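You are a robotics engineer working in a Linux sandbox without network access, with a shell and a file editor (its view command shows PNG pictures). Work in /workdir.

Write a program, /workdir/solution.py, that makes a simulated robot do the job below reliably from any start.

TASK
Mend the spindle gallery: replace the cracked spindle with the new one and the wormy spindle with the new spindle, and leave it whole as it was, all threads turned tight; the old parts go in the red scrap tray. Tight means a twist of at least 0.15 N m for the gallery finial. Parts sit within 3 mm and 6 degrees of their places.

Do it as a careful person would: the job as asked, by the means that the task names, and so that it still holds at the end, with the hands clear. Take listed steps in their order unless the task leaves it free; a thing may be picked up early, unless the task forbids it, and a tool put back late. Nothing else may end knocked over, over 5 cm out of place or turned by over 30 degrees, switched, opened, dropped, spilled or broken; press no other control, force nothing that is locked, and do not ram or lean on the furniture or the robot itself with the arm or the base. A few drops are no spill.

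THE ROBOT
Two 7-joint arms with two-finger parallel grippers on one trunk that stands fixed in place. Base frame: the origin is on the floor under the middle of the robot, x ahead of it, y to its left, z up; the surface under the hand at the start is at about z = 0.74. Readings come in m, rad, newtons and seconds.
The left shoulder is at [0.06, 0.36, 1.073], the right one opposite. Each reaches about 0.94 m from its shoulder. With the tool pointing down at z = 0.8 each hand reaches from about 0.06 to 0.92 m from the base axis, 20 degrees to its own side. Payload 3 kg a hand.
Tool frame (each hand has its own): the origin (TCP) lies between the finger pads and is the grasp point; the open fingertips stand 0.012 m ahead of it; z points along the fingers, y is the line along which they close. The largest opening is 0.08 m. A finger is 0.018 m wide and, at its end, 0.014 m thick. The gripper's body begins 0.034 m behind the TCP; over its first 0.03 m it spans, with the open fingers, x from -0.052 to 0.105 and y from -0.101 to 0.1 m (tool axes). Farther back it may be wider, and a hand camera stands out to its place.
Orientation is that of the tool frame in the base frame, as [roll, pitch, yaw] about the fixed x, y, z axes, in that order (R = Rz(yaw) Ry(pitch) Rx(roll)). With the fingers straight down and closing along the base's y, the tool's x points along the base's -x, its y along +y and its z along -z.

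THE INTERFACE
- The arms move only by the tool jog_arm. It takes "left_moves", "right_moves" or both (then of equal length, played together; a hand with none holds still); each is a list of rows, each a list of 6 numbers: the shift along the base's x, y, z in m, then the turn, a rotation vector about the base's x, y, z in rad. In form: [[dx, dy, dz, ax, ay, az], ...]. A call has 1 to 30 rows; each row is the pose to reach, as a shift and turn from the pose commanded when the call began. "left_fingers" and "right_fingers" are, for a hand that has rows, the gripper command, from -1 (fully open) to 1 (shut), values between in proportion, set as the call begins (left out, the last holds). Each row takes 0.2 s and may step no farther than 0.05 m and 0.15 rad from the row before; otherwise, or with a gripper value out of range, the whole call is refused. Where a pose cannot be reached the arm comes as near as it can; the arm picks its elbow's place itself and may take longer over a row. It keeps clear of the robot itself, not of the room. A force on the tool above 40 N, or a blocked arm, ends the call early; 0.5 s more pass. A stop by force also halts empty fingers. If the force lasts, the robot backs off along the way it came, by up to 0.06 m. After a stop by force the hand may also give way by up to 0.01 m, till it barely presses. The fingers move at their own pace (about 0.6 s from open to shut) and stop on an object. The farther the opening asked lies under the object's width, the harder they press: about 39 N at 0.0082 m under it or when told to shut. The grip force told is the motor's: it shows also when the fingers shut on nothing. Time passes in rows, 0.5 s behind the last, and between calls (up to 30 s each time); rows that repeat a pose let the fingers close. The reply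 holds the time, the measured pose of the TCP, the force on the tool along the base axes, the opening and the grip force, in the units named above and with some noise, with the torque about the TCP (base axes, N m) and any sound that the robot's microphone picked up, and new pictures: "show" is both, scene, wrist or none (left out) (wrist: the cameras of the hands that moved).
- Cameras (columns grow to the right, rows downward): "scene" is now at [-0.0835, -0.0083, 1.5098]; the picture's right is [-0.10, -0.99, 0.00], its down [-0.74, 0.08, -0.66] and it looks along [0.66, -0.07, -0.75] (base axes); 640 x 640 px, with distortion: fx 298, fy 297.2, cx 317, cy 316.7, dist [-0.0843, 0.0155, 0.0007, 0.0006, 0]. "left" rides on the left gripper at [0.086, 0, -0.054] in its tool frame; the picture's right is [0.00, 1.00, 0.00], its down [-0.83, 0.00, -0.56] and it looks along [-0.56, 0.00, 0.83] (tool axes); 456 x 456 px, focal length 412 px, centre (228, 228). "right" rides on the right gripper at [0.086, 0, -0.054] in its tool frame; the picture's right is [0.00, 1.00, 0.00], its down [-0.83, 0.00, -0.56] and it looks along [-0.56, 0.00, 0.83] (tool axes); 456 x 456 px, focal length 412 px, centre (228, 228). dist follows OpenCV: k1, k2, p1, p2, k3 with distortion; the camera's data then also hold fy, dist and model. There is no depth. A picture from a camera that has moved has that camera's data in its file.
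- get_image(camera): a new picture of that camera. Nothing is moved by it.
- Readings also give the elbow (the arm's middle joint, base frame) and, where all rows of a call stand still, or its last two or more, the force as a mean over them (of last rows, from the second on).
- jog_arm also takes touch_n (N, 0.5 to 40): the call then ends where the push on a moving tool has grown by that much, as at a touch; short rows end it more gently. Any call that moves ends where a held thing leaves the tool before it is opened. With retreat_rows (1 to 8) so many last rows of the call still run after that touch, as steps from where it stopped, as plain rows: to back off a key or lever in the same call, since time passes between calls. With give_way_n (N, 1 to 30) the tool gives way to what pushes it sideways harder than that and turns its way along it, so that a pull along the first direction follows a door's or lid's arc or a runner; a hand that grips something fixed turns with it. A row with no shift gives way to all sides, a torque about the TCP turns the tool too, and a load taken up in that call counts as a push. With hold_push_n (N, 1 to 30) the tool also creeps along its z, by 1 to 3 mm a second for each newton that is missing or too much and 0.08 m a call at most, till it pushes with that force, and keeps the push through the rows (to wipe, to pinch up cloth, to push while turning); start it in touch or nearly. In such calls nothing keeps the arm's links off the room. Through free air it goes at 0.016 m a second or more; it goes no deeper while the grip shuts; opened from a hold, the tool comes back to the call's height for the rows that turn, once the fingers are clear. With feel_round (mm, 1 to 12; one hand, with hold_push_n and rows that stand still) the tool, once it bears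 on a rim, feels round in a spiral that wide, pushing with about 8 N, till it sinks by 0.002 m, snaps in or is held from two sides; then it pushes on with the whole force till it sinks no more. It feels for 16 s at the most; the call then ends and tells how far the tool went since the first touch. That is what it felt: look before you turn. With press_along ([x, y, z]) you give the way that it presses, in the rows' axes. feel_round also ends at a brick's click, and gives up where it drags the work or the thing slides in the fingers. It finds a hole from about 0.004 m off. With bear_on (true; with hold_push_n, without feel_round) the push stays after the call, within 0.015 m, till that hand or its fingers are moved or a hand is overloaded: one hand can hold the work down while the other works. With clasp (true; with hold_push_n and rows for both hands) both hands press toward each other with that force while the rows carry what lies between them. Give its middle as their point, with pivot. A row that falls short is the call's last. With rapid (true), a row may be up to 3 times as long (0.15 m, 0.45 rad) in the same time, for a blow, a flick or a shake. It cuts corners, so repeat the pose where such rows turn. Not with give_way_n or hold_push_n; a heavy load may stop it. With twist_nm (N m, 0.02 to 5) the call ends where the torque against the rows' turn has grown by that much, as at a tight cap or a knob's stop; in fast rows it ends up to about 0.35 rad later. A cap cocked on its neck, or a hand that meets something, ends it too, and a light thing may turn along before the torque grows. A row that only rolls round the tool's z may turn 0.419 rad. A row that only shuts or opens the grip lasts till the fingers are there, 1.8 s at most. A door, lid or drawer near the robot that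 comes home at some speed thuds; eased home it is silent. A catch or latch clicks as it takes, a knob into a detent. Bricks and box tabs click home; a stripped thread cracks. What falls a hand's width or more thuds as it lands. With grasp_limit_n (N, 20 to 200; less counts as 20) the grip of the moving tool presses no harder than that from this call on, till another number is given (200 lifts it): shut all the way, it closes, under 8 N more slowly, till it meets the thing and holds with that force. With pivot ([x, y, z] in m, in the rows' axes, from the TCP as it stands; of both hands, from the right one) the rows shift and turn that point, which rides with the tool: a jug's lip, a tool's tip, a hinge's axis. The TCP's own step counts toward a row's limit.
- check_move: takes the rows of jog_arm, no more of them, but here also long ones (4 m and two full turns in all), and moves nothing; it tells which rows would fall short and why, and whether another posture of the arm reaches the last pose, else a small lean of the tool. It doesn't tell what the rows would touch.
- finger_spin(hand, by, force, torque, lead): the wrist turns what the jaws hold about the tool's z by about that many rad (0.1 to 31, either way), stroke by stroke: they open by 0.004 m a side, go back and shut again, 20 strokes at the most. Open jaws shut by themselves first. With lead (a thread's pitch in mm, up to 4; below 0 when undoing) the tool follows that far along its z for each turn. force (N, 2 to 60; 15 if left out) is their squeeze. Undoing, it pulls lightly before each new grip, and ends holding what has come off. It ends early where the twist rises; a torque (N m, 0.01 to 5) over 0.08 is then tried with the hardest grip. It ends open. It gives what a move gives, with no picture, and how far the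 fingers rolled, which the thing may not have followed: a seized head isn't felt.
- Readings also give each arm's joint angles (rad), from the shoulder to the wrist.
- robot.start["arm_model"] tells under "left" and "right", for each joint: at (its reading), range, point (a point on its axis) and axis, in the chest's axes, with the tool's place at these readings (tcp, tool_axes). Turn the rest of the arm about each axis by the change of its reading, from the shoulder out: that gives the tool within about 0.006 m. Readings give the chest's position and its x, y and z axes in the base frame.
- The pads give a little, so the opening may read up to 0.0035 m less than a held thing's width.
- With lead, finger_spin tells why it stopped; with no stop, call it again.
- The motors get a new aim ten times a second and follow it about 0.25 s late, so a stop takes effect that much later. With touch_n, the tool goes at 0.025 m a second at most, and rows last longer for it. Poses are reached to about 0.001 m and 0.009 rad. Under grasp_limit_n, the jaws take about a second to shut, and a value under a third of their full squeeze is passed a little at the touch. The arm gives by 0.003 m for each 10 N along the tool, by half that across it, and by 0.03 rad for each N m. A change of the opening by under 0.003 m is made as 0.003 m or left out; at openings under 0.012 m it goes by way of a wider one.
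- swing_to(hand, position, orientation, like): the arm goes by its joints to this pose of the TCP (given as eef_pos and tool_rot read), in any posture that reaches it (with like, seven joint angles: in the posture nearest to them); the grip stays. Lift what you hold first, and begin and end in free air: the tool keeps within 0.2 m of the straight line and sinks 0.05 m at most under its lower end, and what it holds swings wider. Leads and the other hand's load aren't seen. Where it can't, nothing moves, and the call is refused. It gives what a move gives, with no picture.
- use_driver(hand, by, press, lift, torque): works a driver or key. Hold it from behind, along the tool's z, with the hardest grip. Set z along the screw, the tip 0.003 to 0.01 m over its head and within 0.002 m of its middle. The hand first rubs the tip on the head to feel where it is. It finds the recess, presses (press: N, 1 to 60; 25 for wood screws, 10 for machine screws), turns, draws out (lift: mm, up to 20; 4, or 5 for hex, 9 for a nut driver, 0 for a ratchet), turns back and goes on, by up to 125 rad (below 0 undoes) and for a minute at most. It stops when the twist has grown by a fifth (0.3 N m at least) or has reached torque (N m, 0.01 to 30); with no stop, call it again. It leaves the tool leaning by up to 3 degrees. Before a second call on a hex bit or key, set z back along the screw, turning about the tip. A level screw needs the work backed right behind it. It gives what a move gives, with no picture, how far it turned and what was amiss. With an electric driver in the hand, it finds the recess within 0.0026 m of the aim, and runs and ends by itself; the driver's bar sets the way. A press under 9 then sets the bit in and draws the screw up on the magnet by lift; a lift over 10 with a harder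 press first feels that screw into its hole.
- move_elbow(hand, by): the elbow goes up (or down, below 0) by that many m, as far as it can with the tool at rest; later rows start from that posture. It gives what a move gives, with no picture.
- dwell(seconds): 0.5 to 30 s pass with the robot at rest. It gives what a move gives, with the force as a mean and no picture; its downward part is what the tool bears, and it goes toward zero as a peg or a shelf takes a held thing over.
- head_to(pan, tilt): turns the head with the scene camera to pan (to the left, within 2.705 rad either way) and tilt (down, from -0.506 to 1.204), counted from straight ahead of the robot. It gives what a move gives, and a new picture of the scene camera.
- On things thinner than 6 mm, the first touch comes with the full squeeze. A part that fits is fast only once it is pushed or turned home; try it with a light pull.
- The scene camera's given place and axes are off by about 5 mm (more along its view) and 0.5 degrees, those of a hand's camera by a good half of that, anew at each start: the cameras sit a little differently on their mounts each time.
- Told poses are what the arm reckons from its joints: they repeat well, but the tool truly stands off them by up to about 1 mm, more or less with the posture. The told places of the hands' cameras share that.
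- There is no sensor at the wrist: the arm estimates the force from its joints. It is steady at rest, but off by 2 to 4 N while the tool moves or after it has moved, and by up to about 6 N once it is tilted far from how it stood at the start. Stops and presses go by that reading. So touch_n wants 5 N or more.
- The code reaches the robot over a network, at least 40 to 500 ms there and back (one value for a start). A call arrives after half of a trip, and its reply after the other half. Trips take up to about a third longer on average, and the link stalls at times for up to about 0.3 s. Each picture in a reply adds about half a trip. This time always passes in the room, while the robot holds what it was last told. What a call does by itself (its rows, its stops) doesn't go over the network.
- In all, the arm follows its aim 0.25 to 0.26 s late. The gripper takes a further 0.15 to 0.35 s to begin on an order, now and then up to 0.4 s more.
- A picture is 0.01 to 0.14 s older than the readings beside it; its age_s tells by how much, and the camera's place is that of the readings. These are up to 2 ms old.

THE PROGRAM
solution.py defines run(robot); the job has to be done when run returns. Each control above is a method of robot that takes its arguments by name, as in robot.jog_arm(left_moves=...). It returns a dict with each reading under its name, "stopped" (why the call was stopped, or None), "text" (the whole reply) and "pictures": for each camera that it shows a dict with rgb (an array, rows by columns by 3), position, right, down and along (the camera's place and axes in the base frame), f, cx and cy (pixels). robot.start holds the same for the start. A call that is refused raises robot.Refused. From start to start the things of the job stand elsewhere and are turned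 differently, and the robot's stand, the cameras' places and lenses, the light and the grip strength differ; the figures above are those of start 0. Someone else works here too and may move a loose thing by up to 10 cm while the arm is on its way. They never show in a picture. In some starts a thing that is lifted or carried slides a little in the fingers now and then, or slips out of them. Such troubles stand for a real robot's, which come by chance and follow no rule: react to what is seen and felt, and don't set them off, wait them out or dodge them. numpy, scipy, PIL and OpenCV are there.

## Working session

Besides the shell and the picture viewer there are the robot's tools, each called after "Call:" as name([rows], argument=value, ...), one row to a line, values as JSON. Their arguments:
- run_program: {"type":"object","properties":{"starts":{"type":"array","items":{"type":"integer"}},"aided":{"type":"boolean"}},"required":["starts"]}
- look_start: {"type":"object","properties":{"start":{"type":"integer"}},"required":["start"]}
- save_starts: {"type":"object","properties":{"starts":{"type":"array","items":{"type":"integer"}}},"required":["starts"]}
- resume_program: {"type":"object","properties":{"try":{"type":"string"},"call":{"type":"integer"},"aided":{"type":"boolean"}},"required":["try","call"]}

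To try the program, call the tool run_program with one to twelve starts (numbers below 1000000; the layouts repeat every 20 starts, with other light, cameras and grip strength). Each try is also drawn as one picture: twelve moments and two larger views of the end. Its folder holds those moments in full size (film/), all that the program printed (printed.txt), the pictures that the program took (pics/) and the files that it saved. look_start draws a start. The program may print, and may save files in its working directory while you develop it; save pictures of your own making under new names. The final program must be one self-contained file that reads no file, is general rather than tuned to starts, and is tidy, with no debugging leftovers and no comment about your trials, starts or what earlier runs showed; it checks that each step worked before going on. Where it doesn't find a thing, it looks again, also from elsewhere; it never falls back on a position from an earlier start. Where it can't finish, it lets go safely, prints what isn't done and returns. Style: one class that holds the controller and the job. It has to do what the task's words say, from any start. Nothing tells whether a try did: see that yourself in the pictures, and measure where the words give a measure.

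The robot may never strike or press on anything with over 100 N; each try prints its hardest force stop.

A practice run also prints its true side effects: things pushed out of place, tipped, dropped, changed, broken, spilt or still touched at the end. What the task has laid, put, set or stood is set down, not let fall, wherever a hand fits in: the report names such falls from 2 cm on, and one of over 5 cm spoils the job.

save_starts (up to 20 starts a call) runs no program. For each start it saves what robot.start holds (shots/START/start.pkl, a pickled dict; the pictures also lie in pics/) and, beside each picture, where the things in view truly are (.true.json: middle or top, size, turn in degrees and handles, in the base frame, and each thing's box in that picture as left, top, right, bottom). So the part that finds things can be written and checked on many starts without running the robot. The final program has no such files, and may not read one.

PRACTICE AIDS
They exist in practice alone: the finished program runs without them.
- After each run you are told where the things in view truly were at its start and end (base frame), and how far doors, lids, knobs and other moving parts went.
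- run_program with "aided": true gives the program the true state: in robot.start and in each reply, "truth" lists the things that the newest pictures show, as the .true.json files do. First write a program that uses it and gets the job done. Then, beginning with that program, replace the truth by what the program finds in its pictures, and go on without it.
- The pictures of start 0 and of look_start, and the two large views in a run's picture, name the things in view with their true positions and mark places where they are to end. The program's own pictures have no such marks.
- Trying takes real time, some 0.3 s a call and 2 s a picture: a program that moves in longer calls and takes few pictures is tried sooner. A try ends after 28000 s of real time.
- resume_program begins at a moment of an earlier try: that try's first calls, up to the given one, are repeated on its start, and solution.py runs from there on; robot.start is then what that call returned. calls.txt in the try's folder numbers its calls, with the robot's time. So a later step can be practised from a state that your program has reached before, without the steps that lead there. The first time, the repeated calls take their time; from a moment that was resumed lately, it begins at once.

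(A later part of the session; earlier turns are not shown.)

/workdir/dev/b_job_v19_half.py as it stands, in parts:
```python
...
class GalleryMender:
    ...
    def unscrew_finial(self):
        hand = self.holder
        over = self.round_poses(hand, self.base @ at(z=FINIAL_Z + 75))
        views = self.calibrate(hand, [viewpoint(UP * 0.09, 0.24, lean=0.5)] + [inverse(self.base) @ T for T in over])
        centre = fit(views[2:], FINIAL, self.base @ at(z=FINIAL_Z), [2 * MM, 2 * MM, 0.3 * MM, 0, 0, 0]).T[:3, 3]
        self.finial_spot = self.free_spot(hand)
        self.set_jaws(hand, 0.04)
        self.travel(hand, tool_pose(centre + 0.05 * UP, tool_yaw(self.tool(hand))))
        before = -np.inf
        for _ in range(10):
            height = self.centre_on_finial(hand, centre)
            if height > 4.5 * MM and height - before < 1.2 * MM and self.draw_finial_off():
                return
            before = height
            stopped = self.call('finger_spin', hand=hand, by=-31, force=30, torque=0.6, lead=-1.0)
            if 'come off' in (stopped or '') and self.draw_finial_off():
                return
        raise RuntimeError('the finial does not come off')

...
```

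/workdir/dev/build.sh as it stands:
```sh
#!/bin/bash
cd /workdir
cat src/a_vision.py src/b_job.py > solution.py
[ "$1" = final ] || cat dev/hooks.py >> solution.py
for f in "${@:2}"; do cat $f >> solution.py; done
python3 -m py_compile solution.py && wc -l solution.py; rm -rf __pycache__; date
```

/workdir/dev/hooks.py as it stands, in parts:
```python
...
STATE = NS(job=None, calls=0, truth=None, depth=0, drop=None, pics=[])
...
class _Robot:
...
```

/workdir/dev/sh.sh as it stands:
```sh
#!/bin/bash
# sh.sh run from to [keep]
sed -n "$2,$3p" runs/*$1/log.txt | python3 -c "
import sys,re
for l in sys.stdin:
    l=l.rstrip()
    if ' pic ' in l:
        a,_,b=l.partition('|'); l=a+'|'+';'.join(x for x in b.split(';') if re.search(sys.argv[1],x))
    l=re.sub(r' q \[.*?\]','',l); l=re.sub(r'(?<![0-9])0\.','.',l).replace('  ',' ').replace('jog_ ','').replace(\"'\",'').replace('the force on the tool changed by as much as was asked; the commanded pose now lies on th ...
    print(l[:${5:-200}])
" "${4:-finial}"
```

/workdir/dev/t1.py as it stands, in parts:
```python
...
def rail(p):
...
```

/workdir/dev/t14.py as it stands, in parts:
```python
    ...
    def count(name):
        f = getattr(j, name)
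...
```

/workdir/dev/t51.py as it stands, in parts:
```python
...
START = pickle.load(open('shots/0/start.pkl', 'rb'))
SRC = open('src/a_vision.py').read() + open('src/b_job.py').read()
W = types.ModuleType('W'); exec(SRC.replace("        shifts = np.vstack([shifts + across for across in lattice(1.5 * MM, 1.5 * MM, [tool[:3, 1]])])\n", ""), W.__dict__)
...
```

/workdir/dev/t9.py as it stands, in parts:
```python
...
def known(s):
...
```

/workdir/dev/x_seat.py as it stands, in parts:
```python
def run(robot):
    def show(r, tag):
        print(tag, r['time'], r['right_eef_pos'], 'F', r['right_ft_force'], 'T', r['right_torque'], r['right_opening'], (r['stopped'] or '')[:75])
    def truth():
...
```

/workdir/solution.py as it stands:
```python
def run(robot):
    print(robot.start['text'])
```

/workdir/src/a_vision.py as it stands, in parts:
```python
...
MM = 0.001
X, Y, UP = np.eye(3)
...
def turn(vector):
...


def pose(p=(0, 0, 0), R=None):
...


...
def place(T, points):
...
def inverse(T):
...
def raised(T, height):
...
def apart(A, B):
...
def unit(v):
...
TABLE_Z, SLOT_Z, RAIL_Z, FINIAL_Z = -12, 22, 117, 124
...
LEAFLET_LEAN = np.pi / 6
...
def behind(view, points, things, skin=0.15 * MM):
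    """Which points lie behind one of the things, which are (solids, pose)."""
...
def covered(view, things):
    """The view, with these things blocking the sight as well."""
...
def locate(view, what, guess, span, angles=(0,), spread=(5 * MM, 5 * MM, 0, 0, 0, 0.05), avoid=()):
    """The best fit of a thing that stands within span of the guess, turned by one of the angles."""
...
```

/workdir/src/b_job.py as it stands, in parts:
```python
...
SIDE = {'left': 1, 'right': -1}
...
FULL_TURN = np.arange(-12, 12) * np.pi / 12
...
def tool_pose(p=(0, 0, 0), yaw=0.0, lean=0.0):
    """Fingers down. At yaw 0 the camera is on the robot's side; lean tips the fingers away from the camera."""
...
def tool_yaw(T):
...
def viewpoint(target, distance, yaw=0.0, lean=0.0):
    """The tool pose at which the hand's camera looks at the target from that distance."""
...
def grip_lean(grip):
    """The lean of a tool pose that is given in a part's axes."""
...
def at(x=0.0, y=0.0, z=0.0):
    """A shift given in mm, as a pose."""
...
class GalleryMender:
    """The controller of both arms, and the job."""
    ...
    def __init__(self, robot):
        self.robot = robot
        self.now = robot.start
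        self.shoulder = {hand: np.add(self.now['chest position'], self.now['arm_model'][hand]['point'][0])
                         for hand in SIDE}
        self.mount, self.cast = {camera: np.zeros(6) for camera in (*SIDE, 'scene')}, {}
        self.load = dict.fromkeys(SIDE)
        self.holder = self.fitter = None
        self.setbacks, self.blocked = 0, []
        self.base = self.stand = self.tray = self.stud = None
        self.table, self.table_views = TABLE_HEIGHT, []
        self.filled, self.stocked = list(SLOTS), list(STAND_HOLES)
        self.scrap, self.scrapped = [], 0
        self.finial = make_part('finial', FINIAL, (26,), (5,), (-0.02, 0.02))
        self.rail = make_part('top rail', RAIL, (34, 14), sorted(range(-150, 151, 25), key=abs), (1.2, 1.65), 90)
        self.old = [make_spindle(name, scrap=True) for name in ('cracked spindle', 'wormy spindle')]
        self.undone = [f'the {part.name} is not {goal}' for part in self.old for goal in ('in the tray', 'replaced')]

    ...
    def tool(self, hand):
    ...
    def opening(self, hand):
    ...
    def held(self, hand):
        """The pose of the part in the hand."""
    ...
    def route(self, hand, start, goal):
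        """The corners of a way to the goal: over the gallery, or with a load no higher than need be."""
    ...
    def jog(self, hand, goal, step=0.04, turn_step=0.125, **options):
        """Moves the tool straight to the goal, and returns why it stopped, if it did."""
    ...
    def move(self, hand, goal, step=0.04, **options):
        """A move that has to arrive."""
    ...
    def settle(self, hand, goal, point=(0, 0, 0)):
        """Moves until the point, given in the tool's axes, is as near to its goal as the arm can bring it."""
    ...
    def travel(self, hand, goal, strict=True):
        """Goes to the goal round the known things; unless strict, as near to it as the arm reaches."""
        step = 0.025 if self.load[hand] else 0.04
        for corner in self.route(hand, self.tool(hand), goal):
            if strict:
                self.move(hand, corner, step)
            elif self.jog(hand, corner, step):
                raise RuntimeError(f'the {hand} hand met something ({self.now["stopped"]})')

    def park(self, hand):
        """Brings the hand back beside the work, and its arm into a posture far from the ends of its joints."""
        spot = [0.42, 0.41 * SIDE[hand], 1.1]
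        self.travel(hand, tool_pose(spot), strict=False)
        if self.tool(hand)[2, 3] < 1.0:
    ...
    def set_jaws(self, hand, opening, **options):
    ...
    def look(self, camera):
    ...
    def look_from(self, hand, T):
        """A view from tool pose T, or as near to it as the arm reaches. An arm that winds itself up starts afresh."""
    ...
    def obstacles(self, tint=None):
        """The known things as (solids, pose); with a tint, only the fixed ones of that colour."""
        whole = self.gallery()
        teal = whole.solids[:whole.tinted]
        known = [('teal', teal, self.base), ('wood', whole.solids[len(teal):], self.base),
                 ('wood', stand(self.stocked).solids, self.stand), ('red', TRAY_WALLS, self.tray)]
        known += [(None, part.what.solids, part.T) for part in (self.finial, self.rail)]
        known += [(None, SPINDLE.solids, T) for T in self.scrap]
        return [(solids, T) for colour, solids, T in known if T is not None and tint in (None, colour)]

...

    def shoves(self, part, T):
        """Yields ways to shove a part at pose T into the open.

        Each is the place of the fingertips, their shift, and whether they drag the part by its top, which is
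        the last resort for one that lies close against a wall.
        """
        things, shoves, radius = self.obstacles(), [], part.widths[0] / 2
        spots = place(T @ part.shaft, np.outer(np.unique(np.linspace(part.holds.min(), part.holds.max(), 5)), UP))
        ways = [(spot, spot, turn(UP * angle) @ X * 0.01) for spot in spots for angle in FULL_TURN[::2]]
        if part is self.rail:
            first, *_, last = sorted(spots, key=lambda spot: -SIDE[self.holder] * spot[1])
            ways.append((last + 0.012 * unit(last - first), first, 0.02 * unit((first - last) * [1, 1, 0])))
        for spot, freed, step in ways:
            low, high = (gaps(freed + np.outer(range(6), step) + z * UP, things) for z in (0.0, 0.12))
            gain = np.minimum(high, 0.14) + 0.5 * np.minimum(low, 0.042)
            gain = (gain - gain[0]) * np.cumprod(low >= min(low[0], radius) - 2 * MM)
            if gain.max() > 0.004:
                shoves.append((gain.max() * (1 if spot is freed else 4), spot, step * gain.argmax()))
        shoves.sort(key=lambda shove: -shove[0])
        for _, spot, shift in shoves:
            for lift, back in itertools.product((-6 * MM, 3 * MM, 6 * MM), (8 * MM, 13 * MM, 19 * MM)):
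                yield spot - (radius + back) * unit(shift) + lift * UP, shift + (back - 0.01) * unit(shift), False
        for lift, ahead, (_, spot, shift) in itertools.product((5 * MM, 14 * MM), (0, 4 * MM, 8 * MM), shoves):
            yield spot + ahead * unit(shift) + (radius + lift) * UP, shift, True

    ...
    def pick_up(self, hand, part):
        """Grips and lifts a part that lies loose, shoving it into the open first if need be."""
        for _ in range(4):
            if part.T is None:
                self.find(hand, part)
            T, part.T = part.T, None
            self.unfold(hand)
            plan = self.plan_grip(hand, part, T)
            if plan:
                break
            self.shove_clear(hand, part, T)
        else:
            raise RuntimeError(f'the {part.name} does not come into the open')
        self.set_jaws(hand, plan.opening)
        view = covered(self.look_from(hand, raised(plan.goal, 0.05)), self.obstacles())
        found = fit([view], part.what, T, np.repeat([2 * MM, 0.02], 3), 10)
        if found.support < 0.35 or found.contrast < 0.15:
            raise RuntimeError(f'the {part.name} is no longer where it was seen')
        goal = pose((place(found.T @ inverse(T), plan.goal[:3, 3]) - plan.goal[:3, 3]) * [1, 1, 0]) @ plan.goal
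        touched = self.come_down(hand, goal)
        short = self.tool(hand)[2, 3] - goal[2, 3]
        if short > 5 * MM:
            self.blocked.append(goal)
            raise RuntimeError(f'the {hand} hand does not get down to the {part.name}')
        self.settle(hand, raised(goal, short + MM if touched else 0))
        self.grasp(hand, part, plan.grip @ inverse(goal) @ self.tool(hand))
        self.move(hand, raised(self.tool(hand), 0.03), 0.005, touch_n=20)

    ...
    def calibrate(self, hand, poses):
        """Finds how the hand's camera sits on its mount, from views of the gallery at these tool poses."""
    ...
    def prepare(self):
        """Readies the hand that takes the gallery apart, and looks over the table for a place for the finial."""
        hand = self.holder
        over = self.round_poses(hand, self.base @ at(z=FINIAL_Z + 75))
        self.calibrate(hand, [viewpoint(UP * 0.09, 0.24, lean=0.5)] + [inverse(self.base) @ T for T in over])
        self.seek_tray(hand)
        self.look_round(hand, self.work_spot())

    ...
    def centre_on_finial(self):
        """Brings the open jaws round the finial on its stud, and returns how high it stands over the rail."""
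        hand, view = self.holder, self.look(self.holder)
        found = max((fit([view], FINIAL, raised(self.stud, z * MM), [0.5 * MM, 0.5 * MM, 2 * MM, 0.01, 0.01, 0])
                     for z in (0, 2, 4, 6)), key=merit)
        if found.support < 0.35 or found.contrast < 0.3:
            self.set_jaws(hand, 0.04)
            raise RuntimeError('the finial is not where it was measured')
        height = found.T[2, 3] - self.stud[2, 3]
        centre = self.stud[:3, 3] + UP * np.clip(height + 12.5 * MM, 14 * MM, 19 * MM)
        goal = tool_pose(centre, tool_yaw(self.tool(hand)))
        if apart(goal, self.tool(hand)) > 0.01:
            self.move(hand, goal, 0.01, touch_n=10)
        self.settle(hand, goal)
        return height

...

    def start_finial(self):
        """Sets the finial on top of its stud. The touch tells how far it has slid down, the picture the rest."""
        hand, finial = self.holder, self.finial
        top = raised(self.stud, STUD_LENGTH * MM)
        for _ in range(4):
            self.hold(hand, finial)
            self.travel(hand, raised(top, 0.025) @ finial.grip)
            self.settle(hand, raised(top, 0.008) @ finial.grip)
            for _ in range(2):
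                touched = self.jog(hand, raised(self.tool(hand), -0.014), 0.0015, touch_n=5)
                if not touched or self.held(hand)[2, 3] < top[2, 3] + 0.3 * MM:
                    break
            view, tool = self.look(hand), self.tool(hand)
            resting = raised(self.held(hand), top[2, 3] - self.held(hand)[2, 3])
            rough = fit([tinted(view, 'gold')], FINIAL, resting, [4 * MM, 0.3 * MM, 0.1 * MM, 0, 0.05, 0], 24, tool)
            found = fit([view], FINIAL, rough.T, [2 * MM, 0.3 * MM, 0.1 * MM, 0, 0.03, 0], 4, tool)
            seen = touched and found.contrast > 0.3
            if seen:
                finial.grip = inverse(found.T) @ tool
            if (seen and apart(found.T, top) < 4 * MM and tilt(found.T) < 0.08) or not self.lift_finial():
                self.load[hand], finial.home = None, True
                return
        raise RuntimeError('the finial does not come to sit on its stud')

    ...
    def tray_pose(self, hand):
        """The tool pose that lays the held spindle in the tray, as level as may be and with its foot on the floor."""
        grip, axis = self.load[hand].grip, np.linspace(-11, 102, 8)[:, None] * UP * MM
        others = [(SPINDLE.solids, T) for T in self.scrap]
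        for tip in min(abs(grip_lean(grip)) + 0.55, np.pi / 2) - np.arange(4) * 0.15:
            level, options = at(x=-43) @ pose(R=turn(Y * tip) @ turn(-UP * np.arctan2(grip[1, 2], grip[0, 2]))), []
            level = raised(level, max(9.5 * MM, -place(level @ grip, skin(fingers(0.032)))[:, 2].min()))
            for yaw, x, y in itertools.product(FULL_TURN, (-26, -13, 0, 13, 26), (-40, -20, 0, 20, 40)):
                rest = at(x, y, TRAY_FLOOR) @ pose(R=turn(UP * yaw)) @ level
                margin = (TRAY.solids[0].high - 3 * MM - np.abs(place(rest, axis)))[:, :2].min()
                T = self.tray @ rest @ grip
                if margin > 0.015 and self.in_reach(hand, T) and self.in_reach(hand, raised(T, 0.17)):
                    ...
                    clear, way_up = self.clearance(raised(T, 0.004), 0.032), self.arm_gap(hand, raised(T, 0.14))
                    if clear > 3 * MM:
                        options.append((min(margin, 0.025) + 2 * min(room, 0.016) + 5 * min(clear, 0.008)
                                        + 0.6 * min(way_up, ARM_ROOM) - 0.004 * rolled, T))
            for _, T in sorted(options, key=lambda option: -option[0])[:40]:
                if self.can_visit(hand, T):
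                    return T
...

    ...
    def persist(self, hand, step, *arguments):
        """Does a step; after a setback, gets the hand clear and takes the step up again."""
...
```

```bash
cd /workdir && cat > dev/x_trayopts.py <<'E'

def run(robot):
    job = GalleryMender(_Robot(robot)); STATE.job = job; hand = job.fitter = 'left'; job.holder = 'right'
    job.finial.home = job.rail.home = False
    job.base = pose([0.7689, -0.0547, 0.7525]); job.table = 0.7405; job.stand = pose([.6156, .1055, .7405]); job.filled = [-102, 52, 102]; job.stocked = [30]
    job.tray = pose([.6307, -.1608, .7405], turn(UP * np.radians(4.2)))
    job.scrap = [pose([.6263, -.1442, .7545], turn(UP * np.radians(-131)) @ turn(Y * np.pi / 2)) @ at(z=-44)]
    job.finial.T = pose([.6277, -.0158, .741])
    part = job.old[1]; part.grip = tool_pose(0.083 * UP, 0, 0.717); part.hang = 0.094; part.width = 0.019; job.load[hand] = part
    print(robot.start['text'])
    pickle.dump({k: v for k, v in robot.start.items() if k != 'pictures'}, open('now.pkl', 'wb'))
    pickle.dump(job.shoulder, open('shoulder.pkl', 'wb'))
E
dev/build.sh dev dev/x_trayopts.py; sed -n 220,225p runs/048_start205/calls.txt
```

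```text
1867 solution.py
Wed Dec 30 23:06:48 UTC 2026
220 533.2 s jog_arm
221 534.9 s jog_arm
222 535.0 s get_image
223 537.0 s check_move
224 541.8 s jog_arm
225 542.7 s jog_arm
```

Call:
resume_program(try="048_start205", call=222)

```text
start 205: the program ran to its end; ended at 535 s after 0 calls; force stops 0; side effects: gallery wormy is still touched; gallery rail is still touched; picture: runs/050_start205/film.png
truly, at the start (base frame, m): spindle middle [0.615, 0.135, 0.808], turned -90.0 degrees; spindle middle [0.77, -0.003, 0.818], turned -90.0 degrees; spindle middle [0.615, 0.075, 0.808], turned -90.0 degrees; spindle middle [0.77, -0.157, 0.818], turned -90.0 degrees; top rail middle [0.77, -0.055, 0.869], turned -90.0 degrees; gallery finial middle [0.77, -0.055, 0.891], turned -90.0 degrees; cracked spindle middle [0.77, 0.047, 0.818], turned -90.0 degrees; wormy spindle middle [0.77, -0.107, 0.818], turned -90.0 degrees; scrap tray top [0.629, -0.16, 0.744], turned 94.0 degrees; red scrap tray middle [0.629, -0.16, 0.757], turned 94.0 degrees; gallery base middle [0.77, -0.055, 0.817], turned -90.0 degrees; red tape gun middle [0.714, 0.384, 0.769], turned 10.0 degrees
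truly, at the end (base frame, m): spindle middle [0.77, -0.002, 0.818], turned -90.0 degrees; spindle middle [0.77, -0.156, 0.818], turned -90.0 degrees; top rail middle [0.768, -0.605, 0.782], turned -90.0 degrees; cracked spindle middle [0.625, -0.146, 0.754], turned 140.0 degrees; wormy spindle middle [0.67, -0.09, 0.843], turned -90.0 degrees; scrap tray top [0.629, -0.16, 0.744], turned 94.0 degrees; gallery base middle [0.77, -0.054, 0.817], turned -90.0 degrees; red scrap tray middle [0.629, -0.16, 0.757], turned 94.0 degrees; spindle gallery leaflet middle [1.023, -0.066, 0.873], turned -99.0 degrees
truly, parts that move: brown carton right bottom flap turns from 90 (shut) to 0 (open) degrees: -0 at the start, -0 to -0 on the way, -0 at the end; brown carton back bottom flap turns from 90 (shut) to 0 (open) degrees: 0 at the start, 0 to 0 on the way, 0 at the end
taken
```

```bash
cd /workdir && cat > dev/t54.py <<'E'
import pickle,sys
src=open('src/a_vision.py').read()+open('src/b_job.py').read()
if len(sys.argv)>1: src=src.replace("for _, T in sorted(options, key=lambda option: -option[0])[:40]:","""for o in sorted(options, key=lambda option: -option[0])[:12]+sorted(options, key=lambda option: -option[2][1]-0.01*option[0])[:12]: print(np.round([o[0],*o[2]],3))
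            print(len(options),tip)
            for _, T, _ in sorted(options, key=lambda option: -option[0])[:40]:""").replace("- 0.004 * rolled, T))","- 0.004 * rolled, T, (margin,room,clear,way_up,rolled,yaw,x,y)))")
exec(src)
np.set_printoptions(suppress=True,linewidth=200)
now=pickle.load(open('runs/050_start205/now.pkl','rb')); sh=pickle.load(open('runs/050_start205/shoulder.pkl','rb'))
now['arm_model']={h:{'point':[sh[h]-now['chest position']]} for h in sh}
job=GalleryMender(NS(start=now)); hand=job.fitter='left'; job.holder='right'
job.can_visit=lambda *a: True
job.finial.home = job.rail.home = False
job.base = pose([0.7689, -0.0547, 0.7525]); job.table = 0.7405; job.stand = pose([.6156, .1055, .7405]); job.filled = [-102, 52, 102]; job.stocked = [30]
job.tray = pose([.6307, -.1608, .7405], turn(UP * np.radians(4.2)))
job.scrap = [pose([.6263, -.1442, .7545], turn(UP * np.radians(-131)) @ turn(Y * np.pi / 2)) @ at(z=-44)]
job.finial.T = pose([.6277, -.0158, .741])
part = job.old[1]; part.grip = tool_pose(0.083 * UP, 0, 0.717); part.hang = 0.094; part.width = 0.019; job.load[hand] = part
print(now['right_elbow'],now['right_eef_pos'])
print(job.tray_pose(hand)[:3,3])
E
python dev/t54.py 1
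```

```text
[0.361, -0.4419, 1.17] [0.7683, -0.6053, 0.7881]
[ 0.14   0.025  0.     0.012  0.162  2.149 -2.356  0.    20.   ]
[  0.136   0.016   0.011   0.005   0.141   2.377  -2.618   0.    -20.   ]
[0.134 0.025 0.    0.012 0.31  3.748 2.356 0.    0.   ]
[ 0.134  0.025  0.     0.012  0.328  3.767  2.356  0.    20.   ]
[0.133 0.036 0.    0.011 0.336 4.022 2.094 0.    0.   ]
[  0.133   0.025   0.      0.008   0.293   3.73    2.356   0.    -20.   ]
[  0.132   0.024   0.      0.006   0.32    1.21    1.047 -13.    -20.   ]
[ 0.132  0.024  0.     0.013  0.354  4.042  2.094  0.    20.   ]
[ 0.132  0.024  0.     0.013  0.359  4.054  2.094 13.    20.   ]
[ 0.131  0.016  0.     0.008  0.159  2.394 -2.618  0.     0.   ]
[0.127 0.016 0.    0.01  0.288 3.473 2.618 0.    0.   ]
[ 0.126  0.016  0.     0.012  0.306  3.492  2.618  0.    20.   ]
[  0.136   0.016   0.011   0.005   0.141   2.377  -2.618   0.    -20.   ]
[ 0.14   0.025  0.     0.012  0.162  2.149 -2.356  0.    20.   ]
[0.134 0.025 0.    0.012 0.31  3.748 2.356 0.    0.   ]
[ 0.134  0.025  0.     0.012  0.328  3.767  2.356  0.    20.   ]
[0.133 0.036 0.    0.011 0.336 4.022 2.094 0.    0.   ]
[  0.133   0.025   0.      0.008   0.293   3.73    2.356   0.    -20.   ]
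[  0.132   0.024   0.      0.006   0.32    1.21    1.047 -13.    -20.   ]
[ 0.132  0.024  0.     0.013  0.354  4.042  2.094  0.    20.   ]
[ 0.132  0.024  0.     0.013  0.359  4.054  2.094 13.    20.   ]
[ 0.131  0.016  0.     0.008  0.159  2.394 -2.618  0.     0.   ]
[0.127 0.016 0.    0.01  0.288 3.473 2.618 0.    0.   ]
[ 0.126  0.016  0.     0.012  0.306  3.492  2.618  0.    20.   ]
23 1.267
[ 0.60558191 -0.16825636  0.77882902]
```

```bash
cd /workdir && python - <<'E'
s=open('src/b_job.py').read()
def rep(a,b):
    global s
    assert s.count(a)==1,(s.count(a),a)
    s=s.replace(a,b)
rep("self.base = self.stand = self.tray = self.stud = None","self.base = self.stand = self.tray = self.leaflet = self.stud = None")
rep("""        known += [(None, SPINDLE.solids, T) for T in self.scrap]
""","""        known += [(None, SPINDLE.solids, T) for T in self.scrap] + [(None, LEAFLET.solids[-2:], self.leaflet)]
""")
rep('''        """Goes to the goal round the known things; unless strict, as near to it as the arm reaches."""
        step = 0.025 if self.load[hand] else 0.04
        for corner in self.route(hand, self.tool(hand), goal):
            if strict:
                self.move(hand, corner, step)
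            elif self.jog(hand, corner, step):
''','''        """Goes to the goal round the known things; unless strict, as near to it as the arm reaches.

        On the way down to the table it feels for things that are not known.
        """
        for corner in self.route(hand, self.tool(hand), goal):
            options = dict(step=0.025 if self.load[hand] else 0.04)
            if corner[2, 3] < self.table + 0.12 and unit(self.tool(hand)[:3, 3] - corner[:3, 3])[2] > 0.95:
                options = dict(step=0.015, touch_n=15)
            if strict:
                self.move(hand, corner, **options)
            elif self.jog(hand, corner, **options):
''')
rep('''        """Readies the hand that takes the gallery apart, and looks over the table for a place for the finial."""''',
    '''        """Readies the hand that takes the gallery apart, and looks over the table in front of it and behind."""''')
rep("""        self.calibrate(hand, [viewpoint(UP * 0.09, 0.24, lean=0.5)] + [inverse(self.base) @ T for T in over])
""","""        views = self.calibrate(hand, [viewpoint(UP * 0.09, 0.24, lean=0.5)] + [inverse(self.base) @ T for T in over])
        guess = self.base @ at(180, 0, TABLE_Z) @ pose(R=turn(Y * LEAFLET_LEAN))
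        found = locate(covered(views[0], self.obstacles('teal')), LEAFLET, guess, 0.16, np.linspace(-0.6, 0.6, 9),
                       avoid=[(BOARD, self.base)])
        self.leaflet = found.T if found.contrast > 0.17 else None
""")
i=s.index("    def shoves(self, part, T):"); j=s.index("        for spot, freed, step in ways:")
s=s[:i]+'''    def shoves(self, part, T):
        """Yields ways to shove a part at pose T into the open. The rail is best moved along its length."""
        spots = place(T @ part.shaft, np.outer(np.unique(np.linspace(part.holds.min(), part.holds.max(), 5)), UP))
        if part is self.rail:
            first, *_, last = sorted(spots, key=lambda spot: -SIDE[self.holder] * spot[1])
            step = 0.02 * unit((first - last) * [1, 1, 0])
            yield from self.strokes(part, [(last - 0.6 * step, first, step), (first, first, step)])
        steps = [turn(UP * angle) @ X * 0.01 for angle in FULL_TURN[::2]]
        yield from self.strokes(part, [(spot, spot, step) for spot in spots for step in steps])

    def strokes(self, part, ways):
        """Yields strokes for the ways that gain room, which are (spot to shove, spot to be freed, step).

        Each is the place of the fingertips, their shift, and whether they drag the part by its top, which is
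        the last resort for one that lies close against a wall.
        """
        things, shoves, radius = self.obstacles(), [], part.widths[0] / 2
'''+s[j:]
rep("shoves.append((gain.max() * (1 if spot is freed else 4), spot, step * gain.argmax()))","shoves.append((gain.max(), spot, step * gain.argmax()))")
rep("""        self.set_jaws(hand, plan.opening)
        view = covered(self.look_from(hand, raised(plan.goal, 0.05)), self.obstacles())
""","""        self.set_jaws(hand, plan.opening)
        self.blocked.append(plan.goal)
        view = covered(self.look_from(hand, raised(plan.goal, 0.05)), self.obstacles())
""")
rep("""            self.blocked.append(goal)
            raise RuntimeError(f'the {hand} hand does not get down to the {part.name}')
""","""            raise RuntimeError(f'the {hand} hand does not get down to the {part.name}')
        self.blocked.pop()
""")
rep("""        goal = tool_pose(centre, tool_yaw(self.tool(hand)))
        if apart(goal""","""        goal = tool_pose(centre, tool_yaw(self.tool(hand)))
        if self.opening(hand) < 0.03:
            self.set_jaws(hand, 0.04)
        if apart(goal""")
rep('''    def start_finial(self):
''','''    def feel_for_stud(self, top):
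        """Lowers the finial till it meets the top of its stud, which is early if it has slid. Tells whether it did."""
        hand, grip = self.holder, self.finial.grip
        self.travel(hand, raised(top, 0.035) @ grip)
        self.jog(hand, raised(top, 0.008) @ grip, 0.003, touch_n=5)
        if self.now['stopped'] and self.opening(hand) < self.finial.width - 5 * MM:
            return True
        self.settle(hand, raised(top, 0.008) @ grip)
        for _ in range(2):
            touched = self.jog(hand, raised(self.tool(hand), -0.014), 0.0015, touch_n=5)
            if not touched or self.held(hand)[2, 3] < top[2, 3] + 0.3 * MM:
                break
        return bool(touched)

    def start_finial(self):
''')
i=s.index("            self.travel(hand, raised(top, 0.025) @ finial.grip)"); j=s.index("            view, tool = self.look(hand), self.tool(hand)\n            resting")
s=s[:i]+"            touched = self.feel_for_stud(top)\n"+s[j:]
rep("""        for tip in min(abs(grip_lean(grip)) + 0.55, np.pi / 2) - np.arange(4) * 0.15:
""","""        tips = min(abs(grip_lean(grip)) + 0.55, np.pi / 2) - np.arange(4) * 0.15
        for least_room, tip in itertools.product((9 * MM, 0.0), tips):
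""")
rep("                    if clear > 3 * MM:\n","                    if clear > 3 * MM and room >= least_room:\n")
rep('''lays the held spindle in the tray, as level as may be and with its foot on the floor."""''','''lays the held spindle on a free part of the tray's floor, as level as may be."""''')
open('src/b_job.py','w').write(s)
E
python dev/t54.py; grep -n "def feel_for_stud" -A42 src/b_job.py
```

```text
[0.361, -0.4419, 1.17] [0.7683, -0.6053, 0.7881]
[ 0.60222508 -0.20109328  0.77882902]
916:    def feel_for_stud(self, top):
917-        """Lowers the finial till it meets the top of its stud, which is early if it has slid. Tells whether it did."""
918-        hand, grip = self.holder, self.finial.grip
919-        self.travel(hand, raised(top, 0.035) @ grip)
920-        self.jog(hand, raised(top, 0.008) @ grip, 0.003, touch_n=5)
921-        if self.now['stopped'] and self.opening(hand) < self.finial.width - 5 * MM:
922-            return True
923-        self.settle(hand, raised(top, 0.008) @ grip)
924-        for _ in range(2):
925-            touched = self.jog(hand, raised(self.tool(hand), -0.014), 0.0015, touch_n=5)
926-            if not touched or self.held(hand)[2, 3] < top[2, 3] + 0.3 * MM:
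927-                break
928-        return bool(touched)
929-
930-    def start_finial(self):
931-        """Sets the finial on top of its stud. The touch tells how far it has slid down, the picture the rest."""
932-        hand, finial = self.holder, self.finial
933-        top = raised(self.stud, STUD_LENGTH * MM)
934-        for _ in range(4):
935-            self.hold(hand, finial)
936-            touched = self.feel_for_stud(top)
937-            view, tool = self.look(hand), self.tool(hand)
938-            resting = raised(self.held(hand), top[2, 3] - self.held(hand)[2, 3])
939-            rough = fit([tinted(view, 'gold')], FINIAL, resting, [4 * MM, 0.3 * MM, 0.1 * MM, 0, 0.05, 0], 24, tool)
940-            found = fit([view], FINIAL, rough.T, [2 * MM, 0.3 * MM, 0.1 * MM, 0, 0.03, 0], 4, tool)
941-            seen = touched and found.contrast > 0.3
942-            if seen:
943-                finial.grip = inverse(found.T) @ tool
944-            if (seen and apart(found.T, top) < 4 * MM and tilt(found.T) < 0.08) or not self.lift_finial():
945-                self.load[hand], finial.home = None, True
946-                return
947-        raise RuntimeError('the finial does not come to sit on its stud')
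948-
949-    def turn_finial_hard(self, hand):
950-        """A short stroke with a firm grip, whose slipping limits the twist. Tells whether the finial resisted it."""
951-        middle = self.bearing(hand, self.tool(hand)) - SIDE[hand] * np.pi / 4
952-        centre, yaw = self.tool(hand)[:3, 3], middle + np.clip(self.roll(hand, self.tool(hand)), -1.0, 1.5)
953-        for lead in (0.4, 0.2):
954-            self.move(hand, tool_pose(centre, yaw + lead))
955-        self.set_jaws(hand, 0.0, grasp_limit_n=32)
956-        resisted = self.jog(hand, tool_pose(centre, yaw - 0.2), twist_nm=self.TIGHT_TWIST, turn_step=0.03)
957-        self.jog(hand, tool_pose(centre, tool_yaw(self.tool(hand)) - 0.45))
958-        self.set_jaws(hand, 0.04)
```

```bash
cd /workdir && python - <<'E'
s=open('src/b_job.py').read()
a="""        self.jog(hand, raised(top, 0.008) @ grip, 0.003, touch_n=5)
        if self.now['stopped'] and self.opening(hand) < self.finial.width - 5 * MM:
            return True
"""
b="""        if self.jog(hand, raised(top, 0.008) @ grip, 0.003, touch_n=8):
            return True
"""
assert a in s
open('src/b_job.py','w').write(s.replace(a,b))
E
cat > dev/x_resume.py <<'E'

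def run(robot):
    job = GalleryMender(_Robot(robot)); STATE.job = job; job.fitter = 'left'; hand = job.holder = 'right'
    job.rail.shaft = pose(R=np.array([-UP, X * SIDE[job.holder], -Y * SIDE[job.holder]]).T)
    job.cast['right'] = np.zeros(2); job.undone = []
    def leaflet(x, y, yaw):
        R = turn(UP * np.radians(yaw + 90))
        return pose(np.array([x, y, 0.74]) - 0.0965 * R[:, 0], R @ turn(Y * LEAFLET_LEAN))
    if robot.start['time'] > 600:
        job.mount['right'] = np.array([-0.0025, 0.001, 0.0111, -0.0011, 0.0024, -0.0056])
        job.base = pose([0.7689, -0.0547, 0.7525]); job.table = 0.7405; job.stand = pose([.6156, .1055, .7405]); job.stocked = []
        job.tray = pose([.6307, -.1608, .7405], turn(UP * np.radians(4.2))); job.stud = pose([0.7692, -0.0541, 0.8765]); job.leaflet = leaflet(1.023, -0.066, -99)
        f = job.finial; f.home = False; f.grip = tool_pose([0, 0, 14 * MM]); f.width = 0.026; f.hang = 0.03; job.load[hand] = f
        job.persist(hand, job.refit_finial); job.park(hand)
    else:
        job.mount['right'] = np.array([-0.0006, 0.0008, 0.0051, -0.0015, 0.0003, 0.0029])
        job.base = pose([0.6205, 0.0451, 0.7522]); job.table = 0.7402; job.stand = pose([.465, .205, .7402])
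        job.tray = pose([.47, -.081, .7402], turn(UP * np.radians(4))); job.leaflet = leaflet(0.886, 0.025, -79)
        job.finial.home = job.rail.home = False; job.finial.T = pose([0.481, 0.066, 0.7402]); job.rail.last_seen = job.base @ at(0, -80, RAIL_Z + 30)
        job.jog(hand, raised(job.tool(hand), 0.03), 0.01, touch_n=20)
        job.persist(hand, job.remove_rail)
        job.persist(hand, job.refit_rail); job.park(hand)
E
dev/build.sh dev dev/x_resume.py
```

```text
1903 solution.py
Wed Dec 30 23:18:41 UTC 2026
```

Call:
resume_program(try="047_start204", call=135, aided=true)

```text
start 204: the program ran to its end; ended at 626 s after 110 calls; force stops 0; side effects: none; picture: runs/051_start204/film.png
truly, at the start (base frame, m): spindle middle [0.465, 0.235, 0.808], turned -90.0 degrees; spindle middle [0.62, 0.097, 0.818], turned -90.0 degrees; spindle middle [0.465, 0.175, 0.808], turned -90.0 degrees; spindle middle [0.62, -0.057, 0.818], turned -90.0 degrees; top rail middle [0.62, 0.045, 0.869], turned -90.0 degrees; gallery finial middle [0.62, 0.045, 0.891], turned -90.0 degrees; cracked spindle middle [0.62, 0.147, 0.818], turned -90.0 degrees; wormy spindle middle [0.62, -0.007, 0.818], turned -90.0 degrees; scrap tray top [0.47, -0.081, 0.744], turned -86.0 degrees; red scrap tray middle [0.47, -0.081, 0.757], turned -86.0 degrees; gallery base middle [0.62, 0.045, 0.817], turned -90.0 degrees; red tape gun middle [0.564, 0.484, 0.769], turned 10.0 degrees; spindle gallery leaflet middle [0.886, 0.025, 0.873], turned -79.0 degrees
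truly, at the end (base frame, m): spindle middle [0.465, 0.235, 0.808], turned -90.0 degrees; spindle middle [0.621, 0.096, 0.818], turned -90.0 degrees; spindle middle [0.465, 0.175, 0.808], turned -90.0 degrees; spindle middle [0.621, -0.058, 0.818], turned -90.0 degrees; top rail middle [0.62, 0.044, 0.869], turned -90.0 degrees; gallery finial middle [0.481, 0.066, 0.755], turned -119.0 degrees; cracked spindle middle [0.621, 0.146, 0.818], turned -90.0 degrees; wormy spindle middle [0.621, -0.008, 0.818], turned -90.0 degrees; scrap tray top [0.47, -0.081, 0.744], turned -86.0 degrees; red tape gun middle [0.564, 0.484, 0.769], turned 10.0 degrees
```

Call:
resume_program(try="047_start205", call=317, aided=true)

```text
start 205: the program ran to its end; ended at 964 s after 34 calls; force stops 0; side effects: none; picture: runs/052_start205/film.png
truly, at the start (base frame, m): spindle middle [0.615, 0.135, 0.808], turned -90.0 degrees; spindle middle [0.77, -0.003, 0.818], turned -90.0 degrees; spindle middle [0.615, 0.075, 0.808], turned -90.0 degrees; spindle middle [0.77, -0.157, 0.818], turned -90.0 degrees; top rail middle [0.77, -0.055, 0.869], turned -90.0 degrees; gallery finial middle [0.77, -0.055, 0.891], turned -90.0 degrees; cracked spindle middle [0.77, 0.047, 0.818], turned -90.0 degrees; wormy spindle middle [0.77, -0.107, 0.818], turned -90.0 degrees; scrap tray top [0.629, -0.16, 0.744], turned 94.0 degrees; red scrap tray middle [0.629, -0.16, 0.757], turned 94.0 degrees; gallery base middle [0.77, -0.055, 0.817], turned -90.0 degrees; red tape gun middle [0.714, 0.384, 0.769], turned 10.0 degrees
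truly, at the end (base frame, m): spindle middle [0.77, -0.106, 0.818], turned -90.0 degrees; spindle middle [0.77, -0.002, 0.818], turned -90.0 degrees; spindle middle [0.771, 0.048, 0.818], turned -79.0 degrees; spindle middle [0.77, -0.156, 0.818], turned -92.0 degrees; top rail middle [0.769, -0.054, 0.869], turned -90.0 degrees; gallery finial middle [0.77, -0.054, 0.891], turned 153.0 degrees; cracked spindle middle [0.629, -0.147, 0.754], turned 138.0 degrees; wormy spindle middle [0.661, -0.204, 0.754], turned 147.0 degrees; scrap tray top [0.629, -0.16, 0.744], turned 94.0 degrees; brown carton right bottom flap middle [0.592, 0.605, 0.745], turned to -0.0 degrees (shut 90.0, open 0.0); brown carton back bottom flap middle [0.588, 0.635, 0.751], turned to 0.0 degrees (shut 90.0, open 0.0)
truly, parts that move: brown carton right bottom flap turns from 90 (shut) to 0 (open) degrees: -0 at the start, -0 to -0 on the way, -0 at the end; brown carton back bottom flap turns from 90 (shut) to 0 (open) degrees: 0 at the start, 0 to 0 on the way, 0 at the end
```

```bash
cd /workdir && grep -v "  fit \|swin\|> park" runs/051_start204/log.txt | grep "> \(shove\|pick\|lay\|grasp\|lower\|hold\)\|< \|XX\|touch_n\|hold_push" | sed 's/ q \[[^]]*\]//; s/the force on the tool changed.*/touch/' | cut -c1-210 | head -60; echo; dev/sh.sh 052_start205 1 200 finial 190 | grep -v "  fit \|locate" | sed -n 8,50p
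```

```text
   #1 394.0s jog_ r n4 {'touch_n': 20} -> [0.6209, -0.095, 0.9415] [-3.136, 0.0, -1.571] F [0.7, 0.2, -0.5] Tz -0.04 o 0.0 21.4
  > hold right top rail
   > pick_up right top rail
     < look_round [4]
    < find <[ 0.7878 -0.0206  0.7569] h-164.5 t89.6>
    > shove_clear right top rail <[ 0.7878 -0.0206  0.7569] h-164.5 t89.6>
      < strokes <generator object GalleryMender.strokes at 0x7fb1404a1010>
     < plan_shove [3]
       #18 432.1s jog_ r n6 {'touch_n': 15} -> [0.7533, 0.1352, 0.8349] [3.14, 0.382, -2.356] F [0.5, -0.6, 3.1] Tz 0.15 o 0.0 21.4
        #19 434.0s jog_ r n4 {'touch_n': 7} -> [0.7534, 0.1354, 0.802] [3.14, 0.382, -2.356] F [1.4, 0.1, 3.6] Tz 0.02 o 0.0 22.1
        #20 436.6s jog_ r n10 {'touch_n': 6} -> [0.7528, 0.1351, 0.7886] [3.14, 0.382, -2.356] F [-0.6, -0.3, 2.7] Tz -0.02 o 0.0 22.0 !! stopped in row 10 (right hand): touch
     < come_down True
       #21 441.6s jog_ r n22 {'hold_push_n': 6} -> [0.7719, 0.049, 0.7883] [-3.142, 0.386, -2.356] F [-0.5, -0.3, 7.5] Tz 0.07 o 0.0 21.7
       #22 442.8s jog_ r n3 {'hold_push_n': 6} -> [0.7728, 0.0382, 0.7883] [-3.138, 0.379, -2.353] F [0.5, 2.4, 9.1] Tz 0.06 o 0.0 21.7
     < look_round [4]
    < find <[ 0.8051 -0.0974  0.7564] h-176.7 t89.8>
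    < plan <[ 0.829  -0.2228  0.765 ] h-79.2 t162.8> cost 2.51 lean 1.87 open 0.045 [ 0.     -0.1277  0.0086]
      #42 488.3s jog_ r n8 {'touch_n': 15} -> [0.8284, -0.2227, 0.8151] [3.14, 0.302, -1.387] F [-0.2, 1.2, 1.1] Tz -0.03 o 0.0444 0.1
       #44 490.8s jog_ r n5 {'touch_n': 7} -> [0.8291, -0.2233, 0.7724] [3.138, 0.293, -1.388] F [1.1, 0.4, 1.4] Tz 0.0 o 0.0444 0.1
       #45 492.2s jog_ r n4 {'touch_n': 6} -> [0.8291, -0.2221, 0.765] [3.138, 0.302, -1.379] F [-0.2, 1.3, 0.8] Tz 0.0 o 0.0444 0.1
    < come_down False
    > grasp right top rail <[ 0.0001 -0.1276  0.0088] h-90.3 t162.7>
      #51 499.0s jog_ r n7 {'touch_n': 20} -> [0.8296, -0.2224, 0.7947] [3.138, 0.299, -1.387] F [0.3, -0.1, 0.0] Tz -0.03 o 0.014 28.1
   > lay_aside right
        #53 504.8s jog_ r n2 {'touch_n': 7} -> [0.6206, -0.6329, 0.7793] [3.138, 0.304, -1.576] F [-0.2, 0.2, 1.8] Tz -0.05 o 0.014 27.8
        #54 507.2s jog_ r n22 {'touch_n': 6} -> [0.6203, -0.6328, 0.7653] [3.138, 0.304, -1.576] F [-1.3, 0.3, 2.2] Tz -0.11 o 0.014 28.4 !! stopped in row 9 (right hand): touch
     < come_down True
      #58 513.4s jog_ r n12 {'touch_n': 10} -> [0.5654, -0.6321, 0.7768] [3.14, 0.304, -1.576] F [2.0, 0.5, 1.1] Tz -0.01 o 0.0801 0.0
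   > pick_up right top rail
     < look_round [4]
    < find <[ 0.5959 -0.5047  0.7475] h-2.0 t1.4>
    < plan <[ 0.5959 -0.5047  0.7535] h-92.0 t180.0> cost 0.17 lean 1.57 open 0.045 [0.    0.    0.006]
      #78 561.2s jog_ r n8 {'touch_n': 15} -> [0.596, -0.5045, 0.8034] [-3.142, 0.004, -1.607] F [-0.6, -0.6, 1.6] Tz 0.02 o 0.0451 0.1
       #80 564.5s jog_ r n5 {'touch_n': 7} -> [0.5958, -0.5053, 0.762] [3.141, 0.003, -1.609] F [0.9, 1.2, 1.3] Tz 0.0 o 0.0451 0.1
       #81 566.1s jog_ r n5 {'touch_n': 6} -> [0.596, -0.505, 0.7531] [3.141, -0.002, -1.604] F [-0.4, -0.6, 1.9] Tz 0.0 o 0.0451 0.1
    < come_down False
    > grasp right top rail <[ 0.0002 -0.0002  0.0056] h-89.9 t179.9>
      #84 570.0s jog_ r n7 {'touch_n': 20} -> [0.5954, -0.5049, 0.7837] [-3.14, -0.002, -1.604] F [0.2, 1.3, -1.1] Tz -0.1 o 0.0339 27.4
    #86 575.4s jog_ r n9 {'touch_n': 8} -> [0.621, -0.5052, 0.7909] [-3.137, -0.004, -1.569] F [0.0, 1.9, 0.7] Tz -0.02 o 0.0339 27.6
  > lower_rail
   > hold right top rail
   < load <[0.5763 0.0447 0.916 ] h-0.1 t0.4> tcp in part [-0.0007 -0.0001  0.0075] lean -0.000
   < load <[0.6209 0.045  0.917 ] h0.4 t0.3> tcp in part [-0.0009 -0.0003  0.007 ] lean -0.000
   < measure_base <[0.621  0.0445 0.7519] h-0.0 t0.0>
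     #96 594.6s jog_ r n8 {'touch_n': 8} -> [0.6202, 0.0446, 0.8785] [-3.141, 0.002, -1.571] F [0.2, 0.4, 0.2] Tz 0.02 o 0.0339 28.4
   < look_over_middle [4]
   < measure_base <[0.6212 0.0443 0.7521] h-0.1 t0.1>

 < scrap [<[ .6601 -.2049 .7545] h-119.9 t90.0>, <[ .6293 -.1464 .7545] h-132.8 t90.0>]
 > start_finial
  > hold right finial
  > feel_for_stud <[ .7692 -.0541 .8825] h.0 t.0>
   #3 745.6s r n11 -> [.7693, -.0545, .9323] [-3.138, -.003, 3.14] F [-.7, .3, -.6] Tz .02 o .0162 44.0
   #4 748.4s r n10 {touch_n: 8} -> [.7692, -.0538, .9124] [3.142, .0, -3.136] F [-2.7, -.4, -.2] Tz .09 o .0162 44.7 !! stopped in row 10 (right hand): touch rows line, as far along as the t
  < feel_for_stud True
   #5 pic right | finial [.77, -.054, .897] y165 t0
  #6 810.4s fing r n0 {by: 31, force: 15, torque: .3, lead: 1.0} -> [.7694, -.0543, .9101] [-3.136, .004, 1.557] F [-1.2, .3, -1.3] Tz -.12 o .0266 .0 !! fingers rolled: 17.279 strokes: 7
 > centre_on_finial
   #7 pic right | finial [.769, -.054, .894] y-105 t0
   #8 812.0s r n1 {right_fingers: .0} -> [.7694, -.0543, .91] [-3.136, .004, 1.557] F [-1.0, .3, -1.0] Tz -.13 o .0397 .0
   #9 813.4s r n2 {touch_n: 10} -> [.7685, -.0536, .8928] [3.138, -.007, 1.557] F [-.6, -.5, -.8] Tz .07 o .0397 .1
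   #10 814.2s r n1 -> [.7696, -.0545, .893] [-3.136, .002, 1.557] F [-.7, .5, .2] Tz .09 o .0397 .0
   #11 815.8s r n1 -> [.769, -.0544, .8931] [-3.136, .002, 1.557] F [-1.7, -1.2, .3] Tz .08 o .0397 .0
   #12 817.5s r n1 -> [.7689, -.0544, .8931] [-3.136, .002, 1.557] F [-1.6, -1.0, .1] Tz .08 o .0397 .1
   #13 818.4s r n1 -> [.7688, -.0532, .8933] [-3.136, .002, 1.557] F [-2.3, -1.0, .2] Tz .07 o .0397 .1
   #14 819.2s r n1 -> [.7698, -.0543, .893] [-3.136, .002, 1.557] F [-1.1, -.2, -.3] Tz .05 o .0397 .1
 < centre_on_finial .0042
  #15 882.8s fing r n0 {by: 31, force: 15, torque: .3, lead: 1.0} -> [.7701, -.0538, .8894] [-3.136, -.003, 1.726] F [-.5, -.6, -.3] Tz .06 o .0387 .1 !! fingers rolled: 15.533 strokes: 6
 > centre_on_finial
   #16 pic right | finial [.77, -.055, .892] y83 t0
   #17 884.0s r n1 -> [.7697, -.0541, .8907] [-3.136, -.003, 1.726] F [-1.7, -1.3, -1.0] Tz .03 o .0387 .0
   #18 884.9s r n1 -> [.7686, -.0539, .8907] [3.14, .007, 1.728] F [.2, -1.0, -.1] Tz .04 o .0387 .1
   #19 885.7s r n1 -> [.7698, -.054, .8918] [3.138, -.002, 1.718] F [-.9, -.1, -1.7] Tz .05 o .0387 .0
   #20 886.6s r n1 -> [.7687, -.0538, .8909] [3.138, -.001, 1.728] F [-1.8, .1, -1.1] Tz .03 o .0387 .1
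   #21 887.5s r n1 -> [.7699, -.0549, .891] [3.138, -.001, 1.728] F [.5, -.4, .2] Tz .01 o .0387 .1
 < centre_on_finial .0020
  #22 945.1s fing r n0 {by: 31, force: 15, torque: .3, lead: 1.0} -> [.77, -.0552, .8894] [3.141, .0, -2.608] F [-.9, 1.2, -.7] Tz .1 o .0389 .1 !! fingers rolled: 7.453 strokes: 6 stopped: 
 > centre_on_finial
   #23 pic right | finial [.77, -.055, .891] y153 t0
   #24 946.3s r n1 -> [.769, -.0538, .8905] [3.141, .002, -2.608] F [-1.7, .1, -1.2] Tz .06 o .0389 .0
   #25 947.2s r n1 -> [.769, -.054, .8903] [3.141, .0, -2.608] F [-1.8, .2, -1.0] Tz .05 o .0389 .0
 < centre_on_finial .0002
 > turn_finial_hard right
   #26 948.6s r n4 -> [.769, -.0542, .8906] [-3.14, .0, -2.204] F [-2.8, .5, -.9] Tz .08 o .0389 .1
   #27 949.7s r n2 -> [.77, -.0546, .8904] [3.141, .0, -2.412] F [-.1, -.3, .0] Tz .06 o .0389 .0
   #28 951.8s r n1 {right_fingers: 1.0, grasp_limit_n: 32} -> [.7695, -.0546, .8905] [-3.138, .002, -2.41] F [.8, .1, .1] Tz .08 o .0245 26.3
   #29 952.9s r n14 {twist_nm: .25} -> [.7698, -.055, .8904] [-3.14, .0, -2.424] F [-.3, -.9, -1.2] Tz .08 o .0246 26.1 !! stopped in row 3 (right hand): the torque grew by the amount asked;
   #30 954.8s r n4 -> [.769, -.0537, .8906] [-3.138, .002, -2.862] F [-1.3, -2.3, -1.4] Tz -.03 o .0254 26.4
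   #31 955.9s r n1 {right_fingers: .0} -> [.7687, -.053, .8908] [-3.138, .002, -2.871] F [-1.7, 1.1, -1.4] Tz .02 o .0403 .0
 < turn_finial_hard True
  #32 956.9s r n2 -> [.769, -.0533, .9401] [-3.138, .002, -2.871] F [-1.8, .2, -.6] Tz -.04 o .0403 .0
```

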